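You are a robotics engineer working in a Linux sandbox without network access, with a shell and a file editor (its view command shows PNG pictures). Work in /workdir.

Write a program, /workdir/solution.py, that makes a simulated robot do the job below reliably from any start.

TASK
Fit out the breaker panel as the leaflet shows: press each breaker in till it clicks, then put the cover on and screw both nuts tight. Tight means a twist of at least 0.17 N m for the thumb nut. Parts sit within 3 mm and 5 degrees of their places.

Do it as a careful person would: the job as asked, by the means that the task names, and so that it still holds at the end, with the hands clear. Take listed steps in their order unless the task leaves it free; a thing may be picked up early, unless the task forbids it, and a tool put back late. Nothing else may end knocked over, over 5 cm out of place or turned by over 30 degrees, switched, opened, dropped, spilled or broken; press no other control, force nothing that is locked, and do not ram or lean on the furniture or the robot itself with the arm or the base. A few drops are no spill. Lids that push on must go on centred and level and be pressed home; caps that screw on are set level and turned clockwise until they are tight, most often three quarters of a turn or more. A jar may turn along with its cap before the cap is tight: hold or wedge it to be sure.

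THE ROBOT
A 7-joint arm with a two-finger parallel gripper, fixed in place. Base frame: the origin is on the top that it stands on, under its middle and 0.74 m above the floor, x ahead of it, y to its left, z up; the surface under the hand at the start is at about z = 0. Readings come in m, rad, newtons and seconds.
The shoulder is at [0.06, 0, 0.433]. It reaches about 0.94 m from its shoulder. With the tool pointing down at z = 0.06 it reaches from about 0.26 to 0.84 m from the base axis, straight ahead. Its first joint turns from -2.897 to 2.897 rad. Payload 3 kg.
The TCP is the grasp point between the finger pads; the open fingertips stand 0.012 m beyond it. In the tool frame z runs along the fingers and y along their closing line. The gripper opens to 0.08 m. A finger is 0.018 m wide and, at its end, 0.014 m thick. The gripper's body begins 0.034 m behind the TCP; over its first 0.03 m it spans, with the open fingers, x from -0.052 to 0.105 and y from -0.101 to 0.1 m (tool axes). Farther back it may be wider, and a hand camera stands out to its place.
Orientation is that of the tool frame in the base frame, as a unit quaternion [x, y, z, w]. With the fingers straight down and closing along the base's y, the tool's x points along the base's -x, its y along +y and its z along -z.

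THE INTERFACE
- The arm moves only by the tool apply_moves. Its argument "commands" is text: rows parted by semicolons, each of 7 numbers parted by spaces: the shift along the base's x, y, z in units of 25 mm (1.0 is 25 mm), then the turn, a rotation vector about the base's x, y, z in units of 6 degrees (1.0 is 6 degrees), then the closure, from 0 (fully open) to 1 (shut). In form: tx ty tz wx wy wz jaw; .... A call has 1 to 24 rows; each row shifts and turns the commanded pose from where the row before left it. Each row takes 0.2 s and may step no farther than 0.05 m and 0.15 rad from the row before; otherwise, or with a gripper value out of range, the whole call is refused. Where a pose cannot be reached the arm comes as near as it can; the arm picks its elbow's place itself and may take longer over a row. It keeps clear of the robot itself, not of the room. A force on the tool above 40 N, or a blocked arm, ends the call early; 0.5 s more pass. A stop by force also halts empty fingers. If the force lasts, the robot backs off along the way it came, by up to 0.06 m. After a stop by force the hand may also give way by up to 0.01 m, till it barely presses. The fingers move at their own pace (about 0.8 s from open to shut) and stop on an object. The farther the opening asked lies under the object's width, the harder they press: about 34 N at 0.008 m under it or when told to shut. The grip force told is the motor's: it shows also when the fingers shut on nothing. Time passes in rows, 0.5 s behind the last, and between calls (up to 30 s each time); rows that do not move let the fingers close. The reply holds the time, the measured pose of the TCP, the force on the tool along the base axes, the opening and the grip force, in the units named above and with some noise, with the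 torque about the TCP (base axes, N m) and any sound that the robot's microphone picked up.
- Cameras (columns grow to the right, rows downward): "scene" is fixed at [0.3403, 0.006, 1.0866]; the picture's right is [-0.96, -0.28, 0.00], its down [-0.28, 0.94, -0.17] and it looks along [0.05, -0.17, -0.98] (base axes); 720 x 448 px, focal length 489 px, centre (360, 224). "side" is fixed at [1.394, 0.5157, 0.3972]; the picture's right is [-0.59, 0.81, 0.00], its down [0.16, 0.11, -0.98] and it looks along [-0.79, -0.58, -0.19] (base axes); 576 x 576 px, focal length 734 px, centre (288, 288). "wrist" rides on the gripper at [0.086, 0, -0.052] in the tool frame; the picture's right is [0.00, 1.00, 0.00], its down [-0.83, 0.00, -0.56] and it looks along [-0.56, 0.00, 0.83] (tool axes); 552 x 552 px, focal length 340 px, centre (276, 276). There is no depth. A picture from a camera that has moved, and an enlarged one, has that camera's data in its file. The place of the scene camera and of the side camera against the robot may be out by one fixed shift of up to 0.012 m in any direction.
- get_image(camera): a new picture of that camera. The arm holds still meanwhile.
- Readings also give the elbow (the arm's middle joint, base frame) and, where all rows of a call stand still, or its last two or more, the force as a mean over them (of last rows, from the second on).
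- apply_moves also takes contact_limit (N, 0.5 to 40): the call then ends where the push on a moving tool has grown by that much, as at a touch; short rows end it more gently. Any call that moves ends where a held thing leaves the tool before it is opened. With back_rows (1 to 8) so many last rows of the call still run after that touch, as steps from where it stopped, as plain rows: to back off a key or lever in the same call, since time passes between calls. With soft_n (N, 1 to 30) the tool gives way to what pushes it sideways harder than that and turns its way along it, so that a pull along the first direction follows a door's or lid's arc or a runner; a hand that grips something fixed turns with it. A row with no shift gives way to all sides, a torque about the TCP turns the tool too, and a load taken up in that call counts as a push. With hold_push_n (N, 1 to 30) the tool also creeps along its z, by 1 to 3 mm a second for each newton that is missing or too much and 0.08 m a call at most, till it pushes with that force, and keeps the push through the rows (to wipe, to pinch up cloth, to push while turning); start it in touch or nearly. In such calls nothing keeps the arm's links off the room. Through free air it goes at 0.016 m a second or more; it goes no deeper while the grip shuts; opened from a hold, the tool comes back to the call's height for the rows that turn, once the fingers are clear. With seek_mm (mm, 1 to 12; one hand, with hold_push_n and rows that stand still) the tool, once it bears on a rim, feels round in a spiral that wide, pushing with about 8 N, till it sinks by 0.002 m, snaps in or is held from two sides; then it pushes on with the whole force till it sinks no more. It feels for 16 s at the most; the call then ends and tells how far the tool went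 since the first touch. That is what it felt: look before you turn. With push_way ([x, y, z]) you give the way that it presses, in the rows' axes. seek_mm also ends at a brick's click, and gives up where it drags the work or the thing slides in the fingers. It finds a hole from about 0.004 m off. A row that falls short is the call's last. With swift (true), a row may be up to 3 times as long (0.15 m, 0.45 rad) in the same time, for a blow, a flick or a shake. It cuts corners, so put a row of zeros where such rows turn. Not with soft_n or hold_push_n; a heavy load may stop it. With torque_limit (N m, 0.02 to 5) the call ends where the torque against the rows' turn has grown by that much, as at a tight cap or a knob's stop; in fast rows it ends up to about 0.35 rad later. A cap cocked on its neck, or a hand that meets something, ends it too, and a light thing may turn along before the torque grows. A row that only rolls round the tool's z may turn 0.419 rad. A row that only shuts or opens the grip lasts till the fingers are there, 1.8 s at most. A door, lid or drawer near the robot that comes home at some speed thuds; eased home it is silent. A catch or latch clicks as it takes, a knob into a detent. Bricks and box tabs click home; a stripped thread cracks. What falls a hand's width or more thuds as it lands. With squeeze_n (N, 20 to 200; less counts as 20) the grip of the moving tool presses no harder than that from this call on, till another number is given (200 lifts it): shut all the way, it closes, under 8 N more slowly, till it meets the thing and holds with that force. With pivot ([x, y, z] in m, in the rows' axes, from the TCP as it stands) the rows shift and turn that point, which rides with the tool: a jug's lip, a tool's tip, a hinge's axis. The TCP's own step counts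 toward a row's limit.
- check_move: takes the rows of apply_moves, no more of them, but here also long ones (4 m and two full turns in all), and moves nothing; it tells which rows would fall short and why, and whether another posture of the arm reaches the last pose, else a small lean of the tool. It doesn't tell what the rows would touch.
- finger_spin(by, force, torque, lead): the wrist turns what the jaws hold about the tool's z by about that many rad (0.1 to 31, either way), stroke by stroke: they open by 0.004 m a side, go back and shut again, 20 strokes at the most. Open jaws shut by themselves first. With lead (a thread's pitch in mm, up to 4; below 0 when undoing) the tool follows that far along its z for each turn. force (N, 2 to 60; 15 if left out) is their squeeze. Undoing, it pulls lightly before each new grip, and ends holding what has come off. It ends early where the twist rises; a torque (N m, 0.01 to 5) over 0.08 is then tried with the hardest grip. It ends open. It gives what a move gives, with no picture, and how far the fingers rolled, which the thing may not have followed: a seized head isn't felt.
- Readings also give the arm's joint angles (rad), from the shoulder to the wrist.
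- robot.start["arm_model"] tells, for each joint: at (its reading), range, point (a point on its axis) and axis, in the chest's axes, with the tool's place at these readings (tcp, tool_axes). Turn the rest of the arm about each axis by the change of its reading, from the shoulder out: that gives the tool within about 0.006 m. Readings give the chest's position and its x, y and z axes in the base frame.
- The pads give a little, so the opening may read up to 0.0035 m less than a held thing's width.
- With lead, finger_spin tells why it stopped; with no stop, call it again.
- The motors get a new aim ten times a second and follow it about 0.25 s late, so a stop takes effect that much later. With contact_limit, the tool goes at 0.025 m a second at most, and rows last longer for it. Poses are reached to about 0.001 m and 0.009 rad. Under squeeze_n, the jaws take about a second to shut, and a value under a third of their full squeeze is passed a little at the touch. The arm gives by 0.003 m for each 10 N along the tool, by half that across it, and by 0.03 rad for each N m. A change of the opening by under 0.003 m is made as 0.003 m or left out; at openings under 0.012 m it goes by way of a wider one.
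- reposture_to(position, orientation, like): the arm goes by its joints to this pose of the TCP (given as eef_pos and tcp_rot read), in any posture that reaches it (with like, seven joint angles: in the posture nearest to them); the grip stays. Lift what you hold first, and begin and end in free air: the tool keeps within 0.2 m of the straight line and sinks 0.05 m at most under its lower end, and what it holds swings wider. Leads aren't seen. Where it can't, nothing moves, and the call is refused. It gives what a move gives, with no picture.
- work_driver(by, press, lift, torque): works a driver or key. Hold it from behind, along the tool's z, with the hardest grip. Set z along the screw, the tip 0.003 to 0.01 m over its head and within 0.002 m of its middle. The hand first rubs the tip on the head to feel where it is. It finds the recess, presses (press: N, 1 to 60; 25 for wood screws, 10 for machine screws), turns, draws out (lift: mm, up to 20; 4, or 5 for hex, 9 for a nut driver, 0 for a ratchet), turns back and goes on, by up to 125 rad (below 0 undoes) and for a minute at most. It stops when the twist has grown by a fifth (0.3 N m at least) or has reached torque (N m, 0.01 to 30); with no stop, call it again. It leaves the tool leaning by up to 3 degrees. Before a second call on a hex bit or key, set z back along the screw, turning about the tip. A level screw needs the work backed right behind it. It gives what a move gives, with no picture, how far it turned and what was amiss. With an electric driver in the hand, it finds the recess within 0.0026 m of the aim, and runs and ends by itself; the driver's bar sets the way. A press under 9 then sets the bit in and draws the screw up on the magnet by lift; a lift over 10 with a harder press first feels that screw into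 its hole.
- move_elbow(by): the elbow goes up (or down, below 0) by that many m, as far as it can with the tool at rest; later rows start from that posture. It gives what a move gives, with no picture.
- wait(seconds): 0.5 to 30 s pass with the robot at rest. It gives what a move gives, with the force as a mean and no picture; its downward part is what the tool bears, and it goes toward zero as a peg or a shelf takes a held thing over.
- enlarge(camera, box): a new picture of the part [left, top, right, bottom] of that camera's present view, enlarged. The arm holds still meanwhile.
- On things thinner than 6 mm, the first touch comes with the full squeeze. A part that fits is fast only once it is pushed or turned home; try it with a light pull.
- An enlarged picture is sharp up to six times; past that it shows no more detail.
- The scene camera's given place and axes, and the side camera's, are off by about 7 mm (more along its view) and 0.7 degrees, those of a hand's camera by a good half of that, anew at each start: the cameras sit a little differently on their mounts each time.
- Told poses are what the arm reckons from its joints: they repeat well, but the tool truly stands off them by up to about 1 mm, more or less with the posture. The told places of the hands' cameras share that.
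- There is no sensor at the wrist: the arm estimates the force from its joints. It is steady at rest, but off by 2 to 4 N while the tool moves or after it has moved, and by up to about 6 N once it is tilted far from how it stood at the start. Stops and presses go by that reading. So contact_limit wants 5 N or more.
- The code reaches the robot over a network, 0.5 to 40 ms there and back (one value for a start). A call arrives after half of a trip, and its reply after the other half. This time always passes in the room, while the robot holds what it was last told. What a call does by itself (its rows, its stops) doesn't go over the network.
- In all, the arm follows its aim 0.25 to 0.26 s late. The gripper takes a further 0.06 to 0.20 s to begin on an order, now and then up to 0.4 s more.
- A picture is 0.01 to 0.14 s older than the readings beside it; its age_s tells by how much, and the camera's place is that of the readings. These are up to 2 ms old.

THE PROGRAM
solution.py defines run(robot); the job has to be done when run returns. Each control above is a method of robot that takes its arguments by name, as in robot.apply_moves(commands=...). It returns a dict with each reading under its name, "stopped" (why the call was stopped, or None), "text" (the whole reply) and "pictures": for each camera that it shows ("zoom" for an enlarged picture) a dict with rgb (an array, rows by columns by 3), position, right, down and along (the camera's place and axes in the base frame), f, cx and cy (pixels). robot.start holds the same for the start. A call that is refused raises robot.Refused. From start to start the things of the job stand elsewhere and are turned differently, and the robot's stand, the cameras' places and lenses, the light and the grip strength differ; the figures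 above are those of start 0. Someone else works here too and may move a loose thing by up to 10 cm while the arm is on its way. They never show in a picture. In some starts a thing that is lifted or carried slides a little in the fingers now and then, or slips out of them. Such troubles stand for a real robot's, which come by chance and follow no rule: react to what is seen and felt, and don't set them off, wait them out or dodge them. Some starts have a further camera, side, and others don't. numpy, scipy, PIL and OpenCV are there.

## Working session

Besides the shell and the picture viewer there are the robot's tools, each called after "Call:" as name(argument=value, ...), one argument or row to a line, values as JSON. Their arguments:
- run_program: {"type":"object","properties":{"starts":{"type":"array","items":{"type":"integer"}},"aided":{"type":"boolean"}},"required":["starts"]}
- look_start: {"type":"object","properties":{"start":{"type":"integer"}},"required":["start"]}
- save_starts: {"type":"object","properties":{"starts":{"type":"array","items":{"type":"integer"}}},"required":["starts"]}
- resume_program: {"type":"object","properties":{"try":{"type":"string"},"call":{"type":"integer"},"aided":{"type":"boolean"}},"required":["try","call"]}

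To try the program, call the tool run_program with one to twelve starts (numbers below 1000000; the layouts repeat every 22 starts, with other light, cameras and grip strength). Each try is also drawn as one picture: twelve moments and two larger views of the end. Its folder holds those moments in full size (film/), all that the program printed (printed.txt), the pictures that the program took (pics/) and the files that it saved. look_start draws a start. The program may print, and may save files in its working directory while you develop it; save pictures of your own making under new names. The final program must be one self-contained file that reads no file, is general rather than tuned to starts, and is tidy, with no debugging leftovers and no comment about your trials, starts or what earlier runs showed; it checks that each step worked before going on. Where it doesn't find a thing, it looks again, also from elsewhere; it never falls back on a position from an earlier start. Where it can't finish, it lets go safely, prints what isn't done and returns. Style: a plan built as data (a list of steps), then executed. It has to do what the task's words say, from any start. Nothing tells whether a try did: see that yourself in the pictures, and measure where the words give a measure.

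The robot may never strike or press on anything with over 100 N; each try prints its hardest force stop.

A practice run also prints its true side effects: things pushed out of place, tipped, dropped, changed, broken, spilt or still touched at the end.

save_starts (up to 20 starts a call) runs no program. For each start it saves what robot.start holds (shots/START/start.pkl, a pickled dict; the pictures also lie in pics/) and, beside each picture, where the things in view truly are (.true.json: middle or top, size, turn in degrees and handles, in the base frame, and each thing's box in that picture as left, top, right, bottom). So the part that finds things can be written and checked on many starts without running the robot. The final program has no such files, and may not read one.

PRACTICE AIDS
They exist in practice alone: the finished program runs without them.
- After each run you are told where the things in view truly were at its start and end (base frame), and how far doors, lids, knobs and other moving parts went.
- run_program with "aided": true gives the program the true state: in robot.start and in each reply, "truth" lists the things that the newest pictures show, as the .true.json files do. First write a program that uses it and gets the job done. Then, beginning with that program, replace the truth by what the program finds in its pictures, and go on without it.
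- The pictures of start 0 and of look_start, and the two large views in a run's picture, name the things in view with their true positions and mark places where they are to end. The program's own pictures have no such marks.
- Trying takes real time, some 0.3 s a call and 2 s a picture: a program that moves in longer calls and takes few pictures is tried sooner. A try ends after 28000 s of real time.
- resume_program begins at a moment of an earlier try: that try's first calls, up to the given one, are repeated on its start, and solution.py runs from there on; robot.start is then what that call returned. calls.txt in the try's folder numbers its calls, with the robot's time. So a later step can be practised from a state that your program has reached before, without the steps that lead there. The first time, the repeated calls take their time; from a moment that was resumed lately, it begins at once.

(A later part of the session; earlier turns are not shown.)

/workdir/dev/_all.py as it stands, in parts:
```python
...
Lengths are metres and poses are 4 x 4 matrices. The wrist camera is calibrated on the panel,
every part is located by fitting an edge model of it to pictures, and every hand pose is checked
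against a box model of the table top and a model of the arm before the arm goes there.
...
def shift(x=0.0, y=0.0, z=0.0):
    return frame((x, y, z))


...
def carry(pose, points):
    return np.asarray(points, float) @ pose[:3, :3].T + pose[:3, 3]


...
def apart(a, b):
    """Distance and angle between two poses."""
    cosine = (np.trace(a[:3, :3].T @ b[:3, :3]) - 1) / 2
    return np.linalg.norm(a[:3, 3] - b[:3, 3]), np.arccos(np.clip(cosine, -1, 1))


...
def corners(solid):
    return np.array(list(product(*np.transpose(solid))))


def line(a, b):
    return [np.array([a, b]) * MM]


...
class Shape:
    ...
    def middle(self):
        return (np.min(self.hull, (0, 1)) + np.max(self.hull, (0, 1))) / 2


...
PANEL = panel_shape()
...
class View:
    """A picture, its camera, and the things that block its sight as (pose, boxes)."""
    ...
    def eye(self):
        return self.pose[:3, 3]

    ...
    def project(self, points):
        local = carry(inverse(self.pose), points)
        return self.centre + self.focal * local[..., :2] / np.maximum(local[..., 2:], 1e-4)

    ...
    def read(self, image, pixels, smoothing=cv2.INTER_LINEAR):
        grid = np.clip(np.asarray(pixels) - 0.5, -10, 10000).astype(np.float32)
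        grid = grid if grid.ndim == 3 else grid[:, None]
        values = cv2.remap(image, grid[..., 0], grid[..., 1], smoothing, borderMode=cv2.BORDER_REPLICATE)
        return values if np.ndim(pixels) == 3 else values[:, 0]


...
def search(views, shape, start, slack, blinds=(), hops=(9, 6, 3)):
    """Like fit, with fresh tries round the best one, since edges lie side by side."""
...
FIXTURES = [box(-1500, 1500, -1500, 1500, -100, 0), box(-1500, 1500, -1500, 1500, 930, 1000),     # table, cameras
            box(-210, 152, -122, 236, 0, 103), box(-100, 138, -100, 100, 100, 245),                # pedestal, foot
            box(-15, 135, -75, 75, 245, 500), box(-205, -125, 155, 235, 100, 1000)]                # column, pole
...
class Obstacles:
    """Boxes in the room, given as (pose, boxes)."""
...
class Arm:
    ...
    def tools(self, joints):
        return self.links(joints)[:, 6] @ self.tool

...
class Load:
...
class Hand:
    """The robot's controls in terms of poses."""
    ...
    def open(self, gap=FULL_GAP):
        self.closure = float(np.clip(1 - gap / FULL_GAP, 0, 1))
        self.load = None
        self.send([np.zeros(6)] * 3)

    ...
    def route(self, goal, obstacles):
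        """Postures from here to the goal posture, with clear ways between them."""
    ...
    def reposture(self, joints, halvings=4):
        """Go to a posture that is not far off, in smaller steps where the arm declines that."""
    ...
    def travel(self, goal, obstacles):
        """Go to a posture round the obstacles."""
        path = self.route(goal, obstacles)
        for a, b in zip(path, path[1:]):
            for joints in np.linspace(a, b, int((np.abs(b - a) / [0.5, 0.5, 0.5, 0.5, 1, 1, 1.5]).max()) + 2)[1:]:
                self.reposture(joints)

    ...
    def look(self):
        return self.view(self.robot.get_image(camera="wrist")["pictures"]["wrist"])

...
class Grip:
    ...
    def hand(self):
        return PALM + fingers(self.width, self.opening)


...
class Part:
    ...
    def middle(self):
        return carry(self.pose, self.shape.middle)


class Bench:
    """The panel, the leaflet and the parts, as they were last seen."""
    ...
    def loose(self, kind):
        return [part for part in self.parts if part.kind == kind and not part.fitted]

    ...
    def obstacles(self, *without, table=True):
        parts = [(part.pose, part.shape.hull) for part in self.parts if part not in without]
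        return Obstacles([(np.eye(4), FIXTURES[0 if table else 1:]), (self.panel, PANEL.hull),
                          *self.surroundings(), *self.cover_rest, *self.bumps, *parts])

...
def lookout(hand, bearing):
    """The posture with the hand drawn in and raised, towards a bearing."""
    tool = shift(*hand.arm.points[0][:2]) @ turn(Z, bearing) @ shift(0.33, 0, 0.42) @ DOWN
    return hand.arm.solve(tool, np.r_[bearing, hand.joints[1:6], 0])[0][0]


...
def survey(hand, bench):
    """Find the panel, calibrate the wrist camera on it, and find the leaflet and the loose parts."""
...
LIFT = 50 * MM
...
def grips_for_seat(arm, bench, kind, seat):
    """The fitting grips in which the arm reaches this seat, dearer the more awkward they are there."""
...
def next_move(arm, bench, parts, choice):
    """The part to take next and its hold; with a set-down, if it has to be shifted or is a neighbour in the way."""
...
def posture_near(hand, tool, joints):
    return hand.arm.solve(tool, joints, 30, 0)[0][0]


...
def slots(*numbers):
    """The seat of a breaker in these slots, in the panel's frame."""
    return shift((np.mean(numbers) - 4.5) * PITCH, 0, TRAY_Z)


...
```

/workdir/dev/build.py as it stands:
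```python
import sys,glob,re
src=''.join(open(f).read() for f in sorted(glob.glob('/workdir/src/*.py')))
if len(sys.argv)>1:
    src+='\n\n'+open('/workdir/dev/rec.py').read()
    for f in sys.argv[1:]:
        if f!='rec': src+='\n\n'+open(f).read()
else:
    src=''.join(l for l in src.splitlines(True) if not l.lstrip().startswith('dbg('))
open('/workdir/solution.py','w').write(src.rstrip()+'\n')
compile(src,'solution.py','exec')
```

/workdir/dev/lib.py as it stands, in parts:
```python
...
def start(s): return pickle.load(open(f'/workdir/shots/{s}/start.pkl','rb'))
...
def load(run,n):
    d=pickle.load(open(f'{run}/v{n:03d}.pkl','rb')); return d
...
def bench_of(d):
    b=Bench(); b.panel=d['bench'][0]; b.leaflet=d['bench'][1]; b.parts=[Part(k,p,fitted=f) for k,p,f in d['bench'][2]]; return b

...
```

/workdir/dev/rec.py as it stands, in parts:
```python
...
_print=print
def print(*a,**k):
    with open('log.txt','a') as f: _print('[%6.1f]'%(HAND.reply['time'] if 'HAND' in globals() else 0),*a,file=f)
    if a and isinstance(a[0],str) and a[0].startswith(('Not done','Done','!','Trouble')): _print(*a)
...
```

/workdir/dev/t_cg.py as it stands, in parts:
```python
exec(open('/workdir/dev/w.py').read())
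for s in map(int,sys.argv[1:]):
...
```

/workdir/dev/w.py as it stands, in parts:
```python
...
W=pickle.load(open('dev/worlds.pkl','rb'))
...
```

```bash
cd /workdir && grep -n "" runs/029_start11/log.txt | cut -c1-200 | sed -n 140,165p; grep -n "" runs/029_start11/calls.txt | grep -E " (63[0-9]|64[0-9])\.[0-9]" | cut -c1-330; python3 - <<'EOF'
import pickle,numpy as np
np.set_printoptions(precision=3,suppress=True,linewidth=200)
for n in (86,87,88,89):
    d=pickle.load(open(f'runs/029_start11/v{n:03d}.pkl','rb'))
    print(n,d['pose'][:3,3],d['pose'][:3,2],d['joints'],[(t['name'],t['centre']) for t in d['truth'] if 'green' in t['name']])
EOF
```

```text
140:[ 672.3]    groups 3 [(2, array([0.417, 0.725, 0.015])), (2, array([0.427, 0.724, 0.02 ]))]
141:[ 732.1]    groups 3 [(2, array([0.427, 0.724, 0.016]))]
142:[ 748.0]    groups 3 [(2, array([0.464, 0.724, 0.067]))]
143:[ 775.3] grips for seat [np.float64(0.37), np.float64(0.68)] 2
144:[ 800.6]    groups 3 [(2, array([0.391, 0.723, 0.024]))]
145:[ 817.3]    groups 3 [(2, array([0.445, 0.723, 0.008]))]
146:[ 852.2]    groups 3 [(2, array([0.388, 0.725, 0.013]))]
147:[ 909.2]    groups 3 [(2, array([0.427, 0.723, 0.018]))]
148:[ 928.6] Trouble with the green breaker in slot 5: no loose green part was found.
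149:[ 930.8] grips for seat [np.float64(0.37), np.float64(0.68)] 2
150:[ 984.5]    groups 3 []
151:[ 991.3]    groups 4 [(2, array([0.454, 0.724, 0.031]))]
152:[1024.2]    groups 3 [(2, array([0.429, 0.724, 0.018]))]
153:[1045.1] Trouble with the green breaker in slot 5: no loose green part was found.
154:[1046.5] grips for seat [np.float64(0.37), np.float64(0.68)] 2
155:[1088.9]    groups 3 [(2, array([0.427, 0.724, 0.022]))]
156:[1102.3]    groups 3 [(2, array([0.426, 0.725, 0.004]))]
157:[1146.8]    groups 3 [(2, array([0.428, 0.724, 0.02 ]))]
158:[1166.9] Trouble with the green breaker in slot 5: no loose green part was found.
159:[1169.1] grips for seat [np.float64(0.37), np.float64(0.68)] 2
160:[1211.9]    groups 3 [(2, array([0.425, 0.725, 0.031]))]
161:[1239.3]    groups 3 [(2, array([0.411, 0.724, 0.022]))]
162:[1277.1]    groups 3 []
163:[1281.5] Trouble with the green breaker in slot 5: no loose green part was found.
164:[1283.4] grips for seat [np.float64(0.37), np.float64(0.68)] 2
165:[1317.0]    groups 3 [(2, array([0.393, 0.725, 0.009]))]
337:337 630.5 s reposture_to
338:338 632.4 s reposture_to
339:339 632.4 s get_image
340:340 633.9 s apply_moves
341:341 637.8 s apply_moves
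342:342 639.5 s apply_moves
343:343 641.8 s apply_moves
344:344 641.8 s get_image
345:345 644.1 s reposture_to
346:346 645.2 s wait
347:347 646.5 s apply_moves
86 [0.052 0.448 0.085] [ 0.246  0.437 -0.865] [ 1.791  0.565 -0.199  2.33  -2.382  0.258 -3.323] [('green breaker', [0.086, 0.505, 0.012]), ('green breaker', [0.295, 0.288, 0.051])]
87 [0.071 0.48  0.07 ] [ 0.249  0.43  -0.868] [ 1.758  0.66  -0.216  2.201 -2.389  0.206 -3.353] [('green breaker', [0.086, 0.505, 0.063]), ('green breaker', [0.295, 0.288, 0.051])]
88 [0.138 0.547 0.271] [ 0.144  0.252 -0.957] [ 1.401  0.187  0.014  2.386 -0.354  0.311 -2.443] [('green breaker', [-0.275, 0.379, -0.728]), ('green breaker', [0.295, 0.288, 0.051])]
89 [0.129 0.602 0.241] [ 0.144  0.25  -0.957] [ 1.485  0.372 -0.037  2.196 -0.328  0.319 -2.436] [('green breaker', [-0.275, 0.379, -0.728]), ('green breaker', [0.295, 0.288, 0.051])]
```

View /workdir/runs/029_start11/film.png

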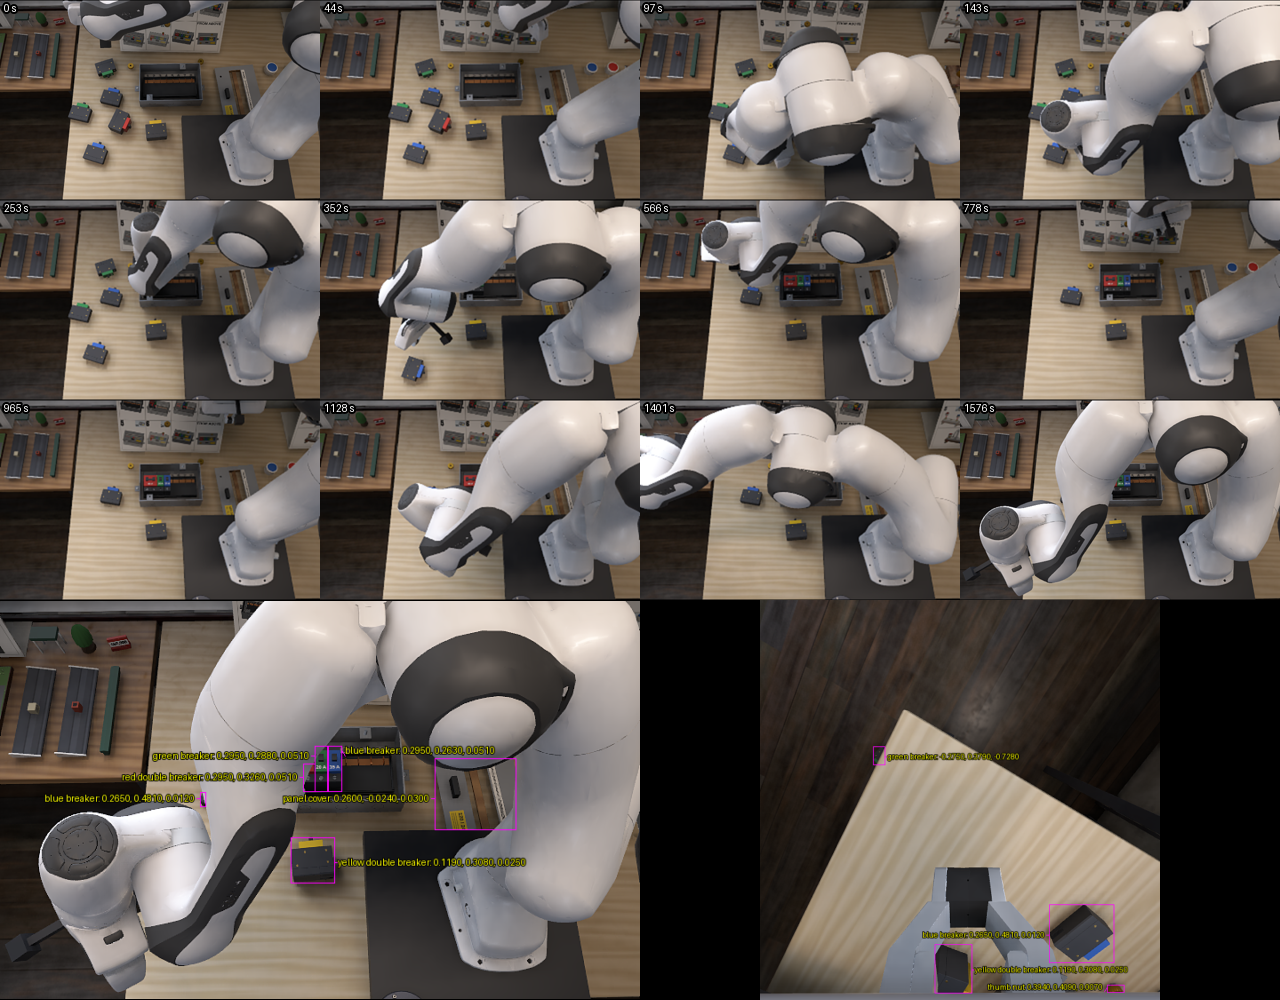

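```bash
cd /workdir && cat > dev/t_route.py <<'EOF'
exec(open('/workdir/dev/w.py').read())
class FakeRobot:
    def __init__(s,st): s.start=st
run='runs/029_start11'
for a,c in ((85,87),(51,53),(57,59),(24,28)):
    d=load(run,c); b=bench_of(load(run,a)); hand=Hand(FakeRobot(start(11))); arm=hand.arm
    pan,leaf,parts=W[11]
    b.footing+=[Part(k,p).middle[:2] for k,p in parts]+list(carry(pan,corners(PANEL.hull[4]))[:,:2])
    kind=d['load'][1]; here=(d['pose']@d['load'][0])
    part=min(b.loose(kind),key=lambda p:np.linalg.norm(p.pose[:2,3]-here[:2,3]))
    mv=next_move(arm,b,[part],grips_for_seat(arm,b,kind,slots(5)))
    part,hold,down=mv
    hand.joints=d['joints']; hand.pose=d['pose']; hand.gap=d['gap']; hand.load=Load(part,d['load'][0],hold)
    goal=posture_near(hand,shift(z=LIFT)@down.tool,down.joints)
    print(kind,'from',hand.joints,'to',goal)
    for rep in range(2):
        path=hand.route(goal,b.obstacles(part))
        way=np.concatenate([np.linspace(p,q,6)[:-1] for p,q in zip(path,path[1:])]+[path[-1:]])
        print('  ',len(path),' '.join('(%.2f %.2f %.2f)'%tuple(t[:3,3]) for t in arm.tools(way)))
EOF
python3 dev/t_route.py
python3 - <<'EOF'
exec(open('/workdir/dev/w.py').read())
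tiles=[]
for s in (11,0,8,9,14,4):
    pan=W[s][0]; pic=start(s)['pictures']['scene']; v=View(pic)
    xs=np.arange(-0.8,0.8,0.004); ys=np.arange(0.5,-0.7,-0.004)
    g=np.dstack([*np.meshgrid(xs,ys),np.zeros((len(ys),len(xs)))])
    px=v.project(carry(pan,g)); im=cv2.remap(np.ascontiguousarray(pic['rgb'][...,::-1]),px[...,0].astype('f4'),px[...,1].astype('f4'),cv2.INTER_LINEAR)
    for x in np.arange(-0.8,0.81,0.2): cv2.line(im,(int((x+.8)/.004),0),(int((x+.8)/.004),300),(0,255,255) if abs(x)<.01 else (90,90,200),1)
    for y in np.arange(-0.6,0.41,0.2): cv2.line(im,(0,int((.5-y)/.004)),(400,int((.5-y)/.004)),(0,255,255) if abs(y)<.01 else (90,90,200),1)
    cv2.putText(im,str(s),(5,20),0,.6,(255,255,255),2); tiles.append(im[:300,:400])
cv2.imwrite('v/table.png',np.vstack([np.hstack(tiles[:3]),np.hstack(tiles[3:])]))
EOF
```

```text
green from [ 1.758  0.66  -0.216  2.201 -2.389  0.206 -3.353] to [1.289 0.935 0.021 1.578 0.505 1.579 0.353]
   3 (0.07 0.48 0.07) (0.10 0.53 0.08) (0.15 0.55 0.09) (0.18 0.52 0.09) (0.15 0.49 0.09) (0.09 0.50 0.11) (0.09 0.50 0.11) (0.09 0.51 0.11) (0.09 0.51 0.11) (0.09 0.51 0.11) (0.09 0.51 0.12)
   3 (0.07 0.48 0.07) (0.10 0.53 0.08) (0.15 0.55 0.09) (0.18 0.52 0.09) (0.15 0.49 0.09) (0.09 0.50 0.11) (0.09 0.50 0.11) (0.09 0.51 0.11) (0.09 0.51 0.11) (0.09 0.51 0.11) (0.09 0.51 0.12)
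blue from [ 1.414  0.684  0.084  2.154  1.227  0.496 -2.51 ] to [1.358 0.563 0.067 2.382 2.386 0.874 0.126]
   2 (0.07 0.52 0.07) (0.06 0.51 0.08) (0.05 0.50 0.08) (0.04 0.50 0.09) (0.05 0.51 0.10) (0.06 0.51 0.12)
   2 (0.07 0.52 0.07) (0.06 0.51 0.08) (0.05 0.50 0.08) (0.04 0.50 0.09) (0.05 0.51 0.10) (0.06 0.51 0.12)
blue from [ 0.555  1.248  1.028  2.316 -2.313  1.047  1.904] to [ 1.281  0.768  0.044  1.92  -0.009  0.714  0.103]
   4 (-0.03 0.50 0.07) (-0.02 0.52 0.08) (-0.00 0.54 0.08) (0.01 0.56 0.10) (0.02 0.58 0.11) (0.02 0.60 0.13) (0.03 0.56 0.10) (0.04 0.52 0.09) (0.05 0.50 0.09) (0.05 0.49 0.10) (0.05 0.49 0.11) (0.07 0.50 0.10) (0.09 0.51 0.09) (0.12 0.52 0.08) (0.15 0.53 0.08) (0.19 0.54 0.07)
   4 (-0.03 0.50 0.07) (-0.02 0.50 0.07) (-0.01 0.50 0.07) (0.00 0.50 0.07) (0.01 0.51 0.08) (0.02 0.51 0.09) (0.04 0.49 0.07) (0.06 0.49 0.07) (0.09 0.49 0.07) (0.11 0.51 0.09) (0.14 0.53 0.11) (0.15 0.53 0.10) (0.16 0.53 0.09) (0.17 0.53 0.08) (0.18 0.53 0.08) (0.19 0.54 0.07)
red from [ 1.689  0.531  0.017  2.456 -1.511  0.517 -3.457] to [ 1.124  0.674 -0.014  2.131  0.98   1.224  0.316]
   4 (0.03 0.40 0.08) (0.03 0.41 0.08) (0.04 0.41 0.08) (0.04 0.41 0.08) (0.05 0.41 0.09) (0.05 0.41 0.10) (0.10 0.44 0.10) (0.15 0.44 0.09) (0.16 0.42 0.09) (0.14 0.41 0.09) (0.10 0.43 0.11) (0.11 0.44 0.11) (0.11 0.44 0.11) (0.12 0.44 0.11) (0.12 0.44 0.11) (0.13 0.45 0.12)
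   4 (0.03 0.40 0.08) (0.03 0.41 0.08) (0.04 0.41 0.08) (0.04 0.41 0.08) (0.05 0.41 0.09) (0.05 0.41 0.10) (0.10 0.44 0.10) (0.15 0.44 0.09) (0.16 0.42 0.09) (0.14 0.41 0.09) (0.10 0.43 0.11) (0.11 0.44 0.11) (0.11 0.44 0.11) (0.12 0.44 0.11) (0.12 0.44 0.11) (0.13 0.45 0.12)
```

View /workdir/v/table.png

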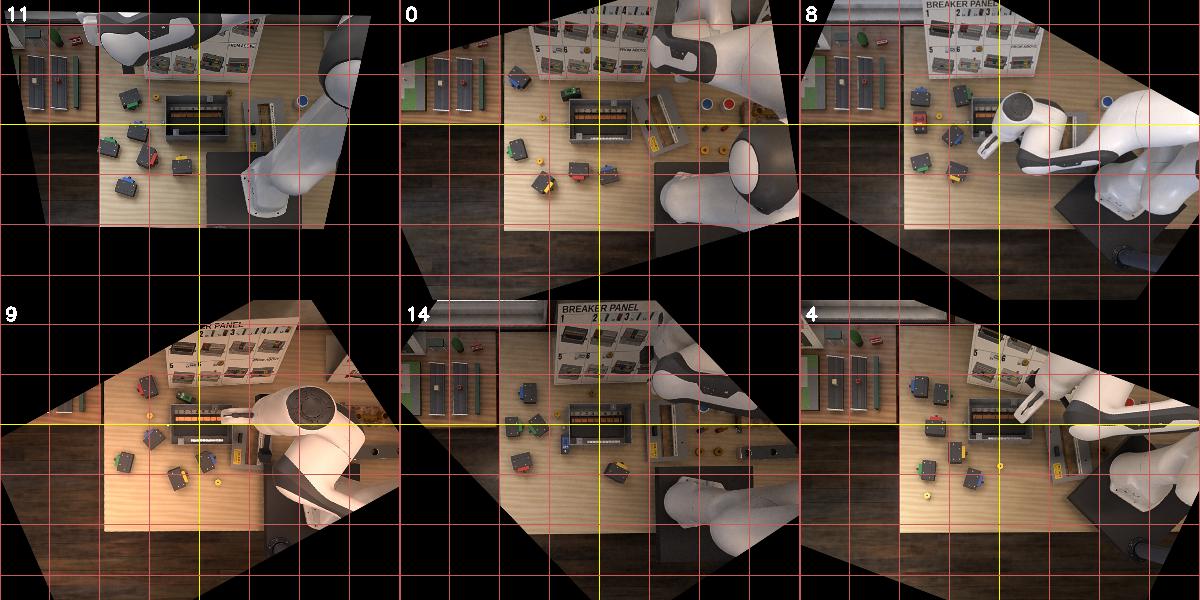

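```bash
cd /workdir && cp solution.py /tmp/sol_029.py && cat > solution.py <<'EOF'
import numpy as np
def run(robot):
    s=robot.start
    print(s['time'],s['eef_pos'],s['tcp_rot'],s['joint angles'],s['finger_gap'])
    for k in range(7):
        r=robot.get_image(camera='scene')
        print(r['time'],[(t['name'],t['centre']) for t in r['truth'] if 'green' in t['name']],r['finger_gap'])
EOF
```

```text
(no output)
```

Call:
resume_program(
  try="029_start11",
  call=345,
  aided=true,
)

```text
start 11: the program crashed; ended at 644 s after 1 calls; force stops 0; side effects: breaker kitchen on the floor; picture: runs/030_start11/film.png
truly, at the start (base frame, m): panel cover middle [0.26, -0.024, 0.03], turned -175.0 degrees; red double breaker middle [0.146, 0.436, 0.025], turned -87.0 degrees; green breaker middle [0.378, 0.508, 0.012], turned -135.0 degrees; blue breaker middle [0.042, 0.528, 0.012], turned 9.0 degrees; green breaker middle [0.199, 0.596, 0.012], turned 13.0 degrees; yellow double breaker middle [0.119, 0.308, 0.025], turned 31.0 degrees; blue breaker middle [0.26, 0.479, 0.012], turned 11.0 degrees; thumb nut middle [0.394, 0.409, 0.007], turned 180.0 degrees; thumb nut middle [0.409, 0.117, 0.007], turned 77.0 degrees; panel leaflet middle [0.556, 0.241, 0.133], turned -92.0 degrees
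truly, at the end (base frame, m): panel cover middle [0.26, -0.024, 0.03], turned -175.0 degrees; red double breaker middle [0.295, 0.326, 0.051], turned -90.0 degrees; green breaker middle [0.088, 0.745, -0.678], turned -26.0 degrees; blue breaker middle [0.295, 0.263, 0.051], turned -90.0 degrees; green breaker middle [0.295, 0.288, 0.051], turned -90.0 degrees; yellow double breaker middle [0.119, 0.308, 0.025], turned 31.0 degrees; blue breaker middle [0.265, 0.481, 0.012], turned 16.0 degrees; thumb nut middle [0.394, 0.409, 0.007], turned 180.0 degrees; ridge cap middle [0.45, 0.724, 0.013], turned 0.0 degrees; chimney roof middle [0.45, 0.794, 0.018], turned 0.0 degrees
644.1 [0.1129, 0.5547, 0.0921] [0.099, 0.961, 0.201, 0.165] [1.587, 0.679, -0.152, 2.091, -1.7, 0.239, -2.934] 0.0
Traceback (most recent call last):
  File "solution.py", line 7, in run
    print(r['time'],[(t['name'],t['centre']) for t in r['truth'] if 'green' in t['name']],r['finger_gap'])
          ~^^^^^^^^
KeyError: 'time'
```

```bash
cd /workdir && cat > dev/e9.py <<'EOF'
def run(robot):
    hand=Hand(robot); fixtures=Obstacles([(np.eye(4), FIXTURES)])
    hand.travel(lookout(hand, hand.joints[0]), fixtures)
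    for j in (0,4,6):
        out=[]
        for k,d in enumerate((0.02,0.04,0.08,0.15,0.3,0.5,0.8)):
            q=hand.joints.copy(); q[j]+=d*(-1)**k; t=hand.reply['time']; p=hand.pose; hand.reposture(q)
            out.append('%.2f:%.0fmm %.2fs'%(d,1000*apart(p,hand.pose)[0],hand.reply['time']-t))
        _print(j,out)
EOF
python3 dev/build.py dev/e9.py; grep -c "pick red" runs/029_start12/log.txt; grep "pick\|Trouble" runs/029_start12/log.txt | head -30 | cut -c1-150
```

```text
96
[  68.2] pick red w 0.044 lean 29.871 cost 1.401 play 0.014 roll 0.0 at [0.402  0.7437 0.0244] 
[ 112.1] pick red w 0.044 lean 20.087 cost 1.341 play 0.014 roll 0.0 at [0.3877 0.7365 0.0241] 
[ 139.1] pick red w 0.044 lean 20.067 cost 1.338 play 0.014 roll 0.0 at [0.3878 0.7361 0.0245] 
[ 167.7] pick red w 0.044 lean 20.068 cost 1.332 play 0.014 roll 0.0 at [0.3869 0.7336 0.0243] 
[ 193.6] pick red w 0.044 lean 20.068 cost 1.335 play 0.014 roll 0.0 at [0.3873 0.7359 0.0246] 
[ 221.8] pick red w 0.044 lean 30.068 cost 1.394 play 0.014 roll 0.0 at [0.3881 0.7367 0.0243] 
[ 251.5] pick red w 0.065 lean 15.019 cost 0.889 play 0.014 roll 0.0 at [0.3881 0.7356 0.0249] 
[ 282.1] pick red w 0.065 lean 14.996 cost 0.882 play 0.014 roll 0.0 at [0.3881 0.7351 0.0246] 
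[ 309.1] pick red w 0.065 lean 14.993 cost 0.889 play 0.014 roll 0.0 at [0.3876 0.7356 0.0244] 
[ 336.7] pick red w 0.065 lean 14.995 cost 0.901 play 0.014 roll 0.0 at [0.3877 0.7365 0.0245] 
[ 365.3] pick red w 0.065 lean 15.017 cost 0.883 play 0.014 roll 0.0 at [0.3873 0.7354 0.0246] 
[ 393.4] pick red w 0.065 lean 15.023 cost 0.885 play 0.014 roll 0.0 at [0.387  0.7358 0.0246] 
[ 420.1] Trouble with the red breaker in slots 1 and 2: the red part could not be taken up.
[ 425.9] pick red w 0.065 lean 14.998 cost 0.893 play 0.014 roll 0.0 at [0.3869 0.7361 0.0243] 
[ 453.0] pick red w 0.065 lean 15.014 cost 0.889 play 0.014 roll 0.0 at [0.387  0.7358 0.0246] 
[ 479.8] pick red w 0.065 lean 15.002 cost 0.897 play 0.014 roll 0.0 at [0.3876 0.736  0.0245] 
[ 507.6] pick red w 0.065 lean 14.993 cost 0.881 play 0.014 roll 0.0 at [0.3867 0.7356 0.0247] 
[ 534.1] pick red w 0.065 lean 15.006 cost 0.888 play 0.014 roll 0.0 at [0.3871 0.7356 0.0245] 
[ 560.5] pick red w 0.065 lean 14.991 cost 0.863 play 0.014 roll 0.0 at [0.3876 0.7339 0.0245] 
[ 585.0] pick red w 0.065 lean 14.995 cost 0.884 play 0.014 roll 0.0 at [0.3877 0.7353 0.0245] 
[ 613.0] pick red w 0.065 lean 14.997 cost 0.878 play 0.014 roll 0.0 at [0.3871 0.735  0.0244] 
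[ 639.7] pick red w 0.065 lean 15.006 cost 0.864 play 0.014 roll 0.0 at [0.3872 0.7345 0.0247] 
[ 665.3] pick red w 0.065 lean 14.998 cost 0.881 play 0.014 roll 0.0 at [0.3869 0.7354 0.0245] 
[ 692.7] pick red w 0.065 lean 15.0 cost 0.885 play 0.014 roll 0.0 at [0.3868 0.7356 0.0243] 
[ 720.3] pick red w 0.065 lean 15.01 cost 0.899 play 0.014 roll 0.0 at [0.3878 0.7362 0.0249] 
[ 747.9] Trouble with the red breaker in slots 1 and 2: the red part could not be taken up.
[ 754.1] pick red w 0.065 lean 14.991 cost 0.869 play 0.014 roll 0.0 at [0.387  0.7347 0.0246] 
[ 779.1] pick red w 0.065 lean 14.997 cost 0.855 play 0.014 roll 0.0 at [0.3864 0.734  0.0245] 
[ 807.0] pick red w 0.065 lean 14.994 cost 0.889 play 0.014 roll 0.0 at [0.3873 0.7355 0.0243] 
[ 834.8] pick red w 0.065 lean 15.017 cost 0.871 play 0.014 roll 0.0 at [0.3869 0.735  0.0248] 
```

Call:
run_program(
  starts=[0],
  aided=true,
)

```text
start 0: the program ran to its end; ended at 27 s after 23 calls; force stops 0; side effects: none; picture: runs/031_start0/film.png
truly, at the start (base frame, m): panel cover middle [0.116, -0.302, 0.03], turned 111.0 degrees; red double breaker middle [0.435, -0.098, 0.025], turned 114.0 degrees; green breaker middle [0.465, -0.404, 0.037], turned -79.0 degrees; blue breaker middle [0.68, -0.471, 0.012], turned 77.0 degrees; green breaker middle [0.687, -0.188, 0.012], turned 42.0 degrees; yellow double breaker middle [0.567, -0.052, 0.025], turned 170.0 degrees; blue breaker middle [0.32, -0.094, 0.012], turned -50.0 degrees; thumb nut middle [0.583, -0.321, 0.007], turned 131.0 degrees; thumb nut middle [0.593, -0.146, 0.007], turned 66.0 degrees; cover rest middle [0.116, -0.302, 0.009], turned -159.0 degrees; blue knob middle [-0.065, -0.365, 0.019], turned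 0.0 degrees; blue cartridge middle [-0.065, -0.275, 0.027], turned -110.0 degrees; panel leaflet middle [0.382, -0.565, 0.133], turned 179.0 degrees; red knob middle [-0.15, -0.365, 0.019], turned 0.0 degrees; red cartridge middle [-0.14, -0.275, 0.027], turned -160.0 degrees; bonnet nut middle [-0.065, -0.19, 0.006], turned 0.0 degrees
truly, at the end (base frame, m): panel cover middle [0.116, -0.302, 0.03], turned 111.0 degrees; red double breaker middle [0.435, -0.098, 0.025], turned 114.0 degrees; green breaker middle [0.465, -0.404, 0.037], turned -79.0 degrees; blue breaker middle [0.68, -0.471, 0.012], turned 77.0 degrees; green breaker middle [0.687, -0.188, 0.012], turned 42.0 degrees; yellow double breaker middle [0.567, -0.052, 0.025], turned 170.0 degrees; blue breaker middle [0.32, -0.094, 0.012], turned -50.0 degrees; thumb nut middle [0.583, -0.321, 0.007], turned 131.0 degrees; thumb nut middle [0.593, -0.146, 0.007], turned 66.0 degrees
0 ['0.02:7mm 0.80s', '0.04:13mm 0.80s', '0.08:27mm 0.80s', '0.15:49mm 0.90s', '0.30:99mm 1.30s', '0.50:164mm 1.50s', '0.80:257mm 2.10s']
4 ['0.02:3mm 0.70s', '0.04:6mm 0.80s', '0.08:12mm 0.80s', '0.15:22mm 1.00s', '0.30:43mm 1.10s', '0.50:70mm 1.40s', '0.80:111mm 1.80s']
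6 ['0.02:0mm 0.80s', '0.04:1mm 0.80s', '0.08:1mm 0.80s', '0.15:0mm 0.90s', '0.30:1mm 1.20s', '0.50:0mm 1.40s', '0.80:1mm 1.80s']
```

```bash
cd /workdir && cat > dev/e10.py <<'EOF'
def run(robot):
    hand,bench=Hand(robot),Bench()
    survey(hand,bench); hand.look()
EOF
python3 dev/build.py dev/e10.py; python3 - <<'EOF'
import glob,re
for r in sorted(glob.glob('/workdir/runs/02[589]_*')):
    L=open(r+'/log.txt').read().splitlines(); t0=None; out=[]; n=0
    for l in L:
        if '  shut' in l: t0=float(l[1:7]); n+=1
        m=re.search(r'\[(\w+) t=(\S+)\].*left the tool',l)
        if m: out.append('%s+%.1f'%(m[1][0],float(m[2])-t0))
    print(r[-12:],n,out)
EOF
```

```text
s/025_start0 21 []
s/025_start1 17 []
/025_start11 27 ['r+4.1', 'r+7.9', 'r+5.9', 'a+8.5', 'a+1.9', 'r+6.2']
/025_start13 22 ['r+6.5', 'a+1.5', 'r+3.6']
s/025_start2 27 ['r+4.9', 'r+5.2', 'r+7.1', 'r+5.7', 'r+10.9', 'r+4.9', 'r+9.8', 'r+5.1']
s/025_start7 19 ['r+4.7', 'a+14.1', 'r+139.7', 'r+6.7']
s/028_start0 17 []
s/028_start1 19 []
/028_start11 12 ['r+4.6', 'r+3.9', 'r+4.9']
s/028_start3 16 []
s/028_start4 24 ['r+5.4', 'r+4.2', 'r+4.9', 'a+1.6', 'a+1.7']
s/028_start5 16 []
s/029_start0 16 []
/029_start11 14 ['r+4.8', 'r+5.3', 'r+8.2', 'a+1.5', 'r+4.6']
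/029_start12 96 []
/029_start14 18 []
s/029_start8 19 ['a+2.0']
s/029_start9 19 []
```

Call:
run_program(
  starts=[16,18,19,20,21,17],
  aided=true,
)

```text
start 16: the program ran to its end; ended at 66 s after 41 calls; force stops 0; side effects: none; picture: runs/032_start16/film.png
truly, at the start (base frame, m): panel cover middle [0.271, -0.157, 0.03], turned 56.0 degrees; red double breaker middle [0.699, -0.014, 0.025], turned -158.0 degrees; green breaker middle [0.802, -0.353, 0.012], turned 177.0 degrees; blue breaker middle [0.792, -0.203, 0.012], turned 138.0 degrees; green breaker middle [0.559, 0.011, 0.012], turned 168.0 degrees; yellow double breaker middle [0.811, -0.083, 0.025], turned 76.0 degrees; blue breaker middle [0.554, -0.095, 0.012], turned 127.0 degrees; thumb nut middle [0.698, -0.23, 0.007], turned -43.0 degrees; thumb nut middle [0.583, -0.368, 0.007], turned 12.0 degrees; panel leaflet middle [0.509, -0.509, 0.133], turned -178.0 degrees; cover rest middle [0.271, -0.157, 0.009], turned 146.0 degrees; blue knob middle [0.085, -0.315, 0.019], turned 0.0 degrees; blue cartridge middle [0.085, -0.225, 0.027], turned -110.0 degrees; bonnet nut middle [0.085, -0.14, 0.006], turned 0.0 degrees
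truly, at the end (base frame, m): panel cover middle [0.271, -0.157, 0.03], turned 56.0 degrees; red double breaker middle [0.699, -0.014, 0.025], turned -158.0 degrees; green breaker middle [0.802, -0.353, 0.012], turned 177.0 degrees; blue breaker middle [0.792, -0.203, 0.012], turned 138.0 degrees; green breaker middle [0.559, 0.011, 0.012], turned 168.0 degrees; yellow double breaker middle [0.811, -0.083, 0.025], turned 76.0 degrees; blue breaker middle [0.554, -0.095, 0.012], turned 127.0 degrees; thumb nut middle [0.698, -0.23, 0.007], turned -43.0 degrees; thumb nut middle [0.583, -0.368, 0.007], turned 12.0 degrees; panel leaflet middle [0.509, -0.509, 0.133], turned -178.0 degrees; ridge cap middle [0.974, -0.4, 0.013], turned -90.0 degrees; chimney roof middle [1.044, -0.4, 0.018], turned -90.0 degrees

start 18: the program ran to its end; ended at 67 s after 38 calls; force stops 0; side effects: none; picture: runs/032_start18/film.png
truly, at the start (base frame, m): panel cover middle [0.02, -0.321, 0.03], turned 95.0 degrees; red double breaker middle [0.551, -0.238, 0.025], turned -57.0 degrees; green breaker middle [0.518, -0.142, 0.012], turned -155.0 degrees; blue breaker middle [0.545, -0.421, 0.012], turned -127.0 degrees; green breaker middle [0.334, -0.005, 0.012], turned 29.0 degrees; yellow double breaker middle [0.436, -0.224, 0.025], turned 130.0 degrees; blue breaker middle [0.332, -0.172, 0.037], turned -73.0 degrees; thumb nut middle [0.407, -0.367, 0.007], turned 11.0 degrees; thumb nut middle [0.261, -0.122, 0.007], turned 174.0 degrees
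truly, at the end (base frame, m): panel cover middle [0.02, -0.321, 0.03], turned 95.0 degrees; red double breaker middle [0.551, -0.238, 0.025], turned -57.0 degrees; green breaker middle [0.518, -0.142, 0.012], turned -155.0 degrees; blue breaker middle [0.545, -0.421, 0.012], turned -127.0 degrees; green breaker middle [0.334, -0.005, 0.012], turned 29.0 degrees; yellow double breaker middle [0.436, -0.224, 0.025], turned 130.0 degrees; blue breaker middle [0.332, -0.172, 0.037], turned -73.0 degrees; thumb nut middle [0.407, -0.367, 0.007], turned 11.0 degrees; thumb nut middle [0.261, -0.122, 0.007], turned 174.0 degrees; panel leaflet middle [0.27, -0.564, 0.133], turned 180.0 degrees; ridge cap middle [0.724, -0.45, 0.013], turned -90.0 degrees; chimney roof middle [0.794, -0.45, 0.018], turned -90.0 degrees; yard sign middle [0.724, -0.615, 0.018], turned -168.0 degrees

start 19: the program ran to its end; ended at 68 s after 40 calls; force stops 0; side effects: none; picture: runs/032_start19/film.png
truly, at the start (base frame, m): panel cover middle [0.291, 0.027, 0.03], turned 137.0 degrees; red double breaker middle [0.569, 0.564, 0.025], turned 77.0 degrees; green breaker middle [0.714, 0.248, 0.012], turned -118.0 degrees; blue breaker middle [0.644, 0.325, 0.012], turned -29.0 degrees; green breaker middle [0.844, 0.299, 0.012], turned -12.0 degrees; yellow double breaker middle [0.411, 0.425, 0.025], turned -162.0 degrees; blue breaker middle [0.689, 0.473, 0.012], turned -163.0 degrees; thumb nut middle [0.518, 0.4, 0.007], turned 106.0 degrees; thumb nut middle [0.568, 0.067, 0.007], turned -130.0 degrees; panel leaflet middle [0.711, -0.02, 0.133], turned -136.0 degrees; cover rest middle [0.291, 0.027, 0.009], turned -133.0 degrees
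truly, at the end (base frame, m): panel cover middle [0.291, 0.027, 0.03], turned 137.0 degrees; red double breaker middle [0.569, 0.564, 0.025], turned 77.0 degrees; green breaker middle [0.714, 0.248, 0.012], turned -118.0 degrees; blue breaker middle [0.644, 0.325, 0.012], turned -29.0 degrees; green breaker middle [0.844, 0.299, 0.012], turned -12.0 degrees; yellow double breaker middle [0.411, 0.425, 0.025], turned -162.0 degrees; blue breaker middle [0.689, 0.473, 0.012], turned -163.0 degrees; thumb nut middle [0.518, 0.4, 0.007], turned 106.0 degrees; thumb nut middle [0.568, 0.067, 0.007], turned -130.0 degrees; panel leaflet middle [0.711, -0.02, 0.133], turned -136.0 degrees; ridge cap middle [0.972, 0.406, 0.013], turned -45.0 degrees; chimney roof middle [1.021, 0.455, 0.018], turned -45.0 degrees; yard sign middle [1.088, 0.289, 0.018], turned -123.0 degrees

start 20: the program ran to its end; ended at 68 s after 37 calls; force stops 0; side effects: none; picture: runs/032_start20/film.png
truly, at the start (base frame, m): panel cover middle [0.023, -0.274, 0.03], turned 94.0 degrees; red double breaker middle [0.677, -0.408, 0.025], turned -167.0 degrees; green breaker middle [0.523, -0.432, 0.012], turned 24.0 degrees; blue breaker middle [0.295, -0.188, 0.037], turned -89.0 degrees; green breaker middle [0.453, -0.008, 0.012], turned 55.0 degrees; yellow double breaker middle [0.532, -0.271, 0.025], turned -5.0 degrees; blue breaker middle [0.431, -0.129, 0.012], turned -65.0 degrees; thumb nut middle [0.148, -0.205, 0.007], turned -129.0 degrees; thumb nut middle [0.335, -0.13, 0.007], turned -167.0 degrees; panel leaflet middle [0.245, -0.56, 0.133], turned 179.0 degrees
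truly, at the end (base frame, m): panel cover middle [0.023, -0.274, 0.03], turned 94.0 degrees; red double breaker middle [0.677, -0.408, 0.025], turned -167.0 degrees; green breaker middle [0.523, -0.432, 0.012], turned 24.0 degrees; blue breaker middle [0.295, -0.188, 0.037], turned -89.0 degrees; green breaker middle [0.453, -0.008, 0.012], turned 55.0 degrees; yellow double breaker middle [0.532, -0.271, 0.025], turned -5.0 degrees; blue breaker middle [0.431, -0.129, 0.012], turned -65.0 degrees; thumb nut middle [0.148, -0.205, 0.007], turned -129.0 degrees; thumb nut middle [0.335, -0.13, 0.007], turned -167.0 degrees; ridge cap middle [0.774, -0.45, 0.013], turned -90.0 degrees; panel leaflet middle [0.245, -0.56, 0.133], turned 179.0 degrees; chimney roof middle [0.844, -0.45, 0.018], turned -90.0 degrees; yard sign middle [0.774, -0.615, 0.018], turned -168.0 degrees

start 21: the program ran to its end; ended at 106 s after 55 calls; force stops 0; side effects: none; picture: runs/032_start21/film.png
truly, at the start (base frame, m): panel cover middle [0.328, -0.025, 0.03], turned 123.0 degrees; red double breaker middle [0.537, 0.404, 0.025], turned 49.0 degrees; green breaker middle [0.352, 0.316, 0.012], turned 81.0 degrees; blue breaker middle [0.654, 0.342, 0.012], turned 109.0 degrees; green breaker middle [0.773, 0.21, 0.012], turned 114.0 degrees; yellow double breaker middle [0.395, 0.203, 0.025], turned -119.0 degrees; blue breaker middle [0.827, 0.351, 0.037], turned 128.0 degrees; thumb nut middle [0.672, 0.191, 0.007], turned 66.0 degrees; thumb nut middle [0.449, 0.289, 0.007], turned -21.0 degrees; panel leaflet middle [0.626, -0.102, 0.133], turned -131.0 degrees; cover rest middle [0.328, -0.025, 0.009], turned -147.0 degrees
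truly, at the end (base frame, m): panel cover middle [0.328, -0.025, 0.03], turned 123.0 degrees; red double breaker middle [0.537, 0.404, 0.025], turned 49.0 degrees; green breaker middle [0.352, 0.316, 0.012], turned 81.0 degrees; blue breaker middle [0.654, 0.342, 0.012], turned 109.0 degrees; green breaker middle [0.773, 0.21, 0.012], turned 114.0 degrees; yellow double breaker middle [0.395, 0.203, 0.025], turned -119.0 degrees; blue breaker middle [0.827, 0.351, 0.037], turned 128.0 degrees; thumb nut middle [0.672, 0.191, 0.007], turned 66.0 degrees; thumb nut middle [0.449, 0.289, 0.007], turned -21.0 degrees; ridge cap middle [0.972, 0.335, 0.013], turned -45.0 degrees; chimney roof middle [1.021, 0.385, 0.018], turned -45.0 degrees; cooler roof middle [1.085, 0.449, 0.016], turned -45.0 degrees; yard sign middle [1.088, 0.218, 0.018], turned -123.0 degrees; model tree middle [1.139, 0.269, 0.038], turned -135.0 degrees; porch canopy middle [1.193, 0.323, 0.028], turned -135.0 degrees

start 17: the program ran to its end; ended at 74 s after 39 calls; force stops 0; side effects: none; picture: runs/032_start17/film.png
truly, at the start (base frame, m): panel cover middle [0.329, 0.046, 0.03], turned 122.0 degrees; red double breaker middle [0.78, 0.199, 0.025], turned 178.0 degrees; green breaker middle [0.69, 0.469, 0.012], turned 14.0 degrees; blue breaker middle [0.508, 0.469, 0.012], turned -88.0 degrees; green breaker middle [0.59, 0.396, 0.012], turned 62.0 degrees; yellow double breaker middle [0.752, 0.378, 0.025], turned -156.0 degrees; blue breaker middle [0.589, 0.583, 0.012], turned 161.0 degrees; thumb nut middle [0.49, 0.305, 0.007], turned -155.0 degrees; thumb nut middle [0.405, 0.212, 0.007], turned 93.0 degrees
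truly, at the end (base frame, m): panel cover middle [0.329, 0.046, 0.03], turned 122.0 degrees; red double breaker middle [0.78, 0.199, 0.025], turned 178.0 degrees; green breaker middle [0.69, 0.469, 0.012], turned 14.0 degrees; blue breaker middle [0.508, 0.469, 0.012], turned -88.0 degrees; green breaker middle [0.59, 0.396, 0.012], turned 62.0 degrees; yellow double breaker middle [0.752, 0.378, 0.025], turned -156.0 degrees; blue breaker middle [0.589, 0.583, 0.012], turned 161.0 degrees; thumb nut middle [0.49, 0.305, 0.007], turned -155.0 degrees; thumb nut middle [0.405, 0.212, 0.007], turned 93.0 degrees; ridge cap middle [0.972, 0.406, 0.013], turned -45.0 degrees; panel leaflet middle [0.625, -0.076, 0.133], turned -140.0 degrees; chimney roof middle [1.021, 0.455, 0.018], turned -45.0 degrees; yard sign middle [1.088, 0.289, 0.018], turned -123.0 degrees
```

```bash
cd /workdir && cat > dev/mkworlds.py <<'EOF'
exec(open('/workdir/dev/lib.py').read())
R={0:'029',1:'028',2:'025',3:'028',4:'028',5:'028',6:'021',7:'025',8:'029',9:'029',10:'021',11:'029',12:'029',13:'025',14:'029',15:'009',16:'032',17:'032',18:'032',19:'032',20:'032',21:'032'}
W=pickle.load(open('dev/worlds.pkl','rb')); S={}
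for s,r in R.items():
    run=f'runs/{r}_start{s}'; n=1; views=[]
    while os.path.exists(f'{run}/v{n:03d}.pkl'):
        d=load(run,n); n+=1
        if d['picture']['f']<400 and d['gap']>0.079: views.append(n-1)
        if d.get('bench') and len(d['bench'][2])==9 and (d['gap']<0.079 or not os.path.exists(f'{run}/v{n:03d}.pkl')):
            if s not in W: W[s]=(d['bench'][0],d['bench'][1],[(k,p) for k,p,f in d['bench'][2]])
            break
    S[s]=(run,views,n-1); print(s,run,views,s in W, os.path.exists(f'shots/{s}/start.pkl'))
pickle.dump(W,open('dev/worlds.pkl','wb')); pickle.dump(S,open('dev/surveys.pkl','wb'))
EOF
python3 dev/mkworlds.py
```

```text
0 runs/029_start0 [1, 2, 3, 4, 5, 6, 11, 12, 15, 18] True True
1 runs/028_start1 [1, 2, 3, 4, 5, 6, 11, 12, 16, 19, 21, 22, 23, 24, 25] True True
2 runs/025_start2 [1, 2, 3, 4, 5, 6, 9, 10, 13, 18, 20, 21, 22, 23, 24, 25, 26, 27, 28] True True
3 runs/028_start3 [1, 2, 3, 4, 5, 6, 11, 12, 15, 18] True True
4 runs/028_start4 [1, 2, 3, 4, 5, 6, 10, 11, 16, 18] True True
5 runs/028_start5 [1, 2, 3, 4, 5, 6, 10, 12, 19, 21] True True
6 runs/021_start6 [1, 2, 3, 4, 5, 6, 9, 11, 16, 18, 19] True True
7 runs/025_start7 [1, 2, 3, 4, 5, 6, 10, 11, 15, 18] True True
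8 runs/029_start8 [1, 2, 3, 4, 5, 6, 7, 12, 13, 18, 20] True True
9 runs/029_start9 [1, 2, 3, 4, 5, 6, 13, 14, 16, 18, 19, 20] True True
10 runs/021_start10 [1, 2, 3, 4, 5, 6, 9, 11, 17, 19] True True
11 runs/029_start11 [1, 2, 3, 4, 5, 6, 12, 13, 17, 20, 21] True True
12 runs/029_start12 [1, 2, 3, 4, 5, 6, 10, 12, 16, 18] True True
13 runs/025_start13 [1, 2, 3, 4, 5, 6, 11, 12, 15, 18, 19] True True
14 runs/029_start14 [1, 2, 3, 4, 5, 6, 11, 12, 14, 18] True True
15 runs/009_start15 [1, 2, 3, 4, 5, 6, 7, 8, 9] True True
16 runs/032_start16 [1, 2, 3, 4, 5, 6, 9, 11, 16, 19, 21] True True
17 runs/032_start17 [1, 2, 3, 4, 5, 6, 8, 10, 14, 18, 19] True True
18 runs/032_start18 [1, 2, 3, 4, 5, 6, 9, 11, 15, 17, 19] True True
19 runs/032_start19 [1, 2, 3, 4, 5, 6, 10, 11, 16, 18, 20] True True
20 runs/032_start20 [1, 2, 3, 4, 5, 6, 8, 11, 15, 18, 19] True True
21 runs/032_start21 [1, 2, 3, 4, 5, 6, 7, 11, 13, 18, 19, 20, 21, 22, 23, 24] True True
```

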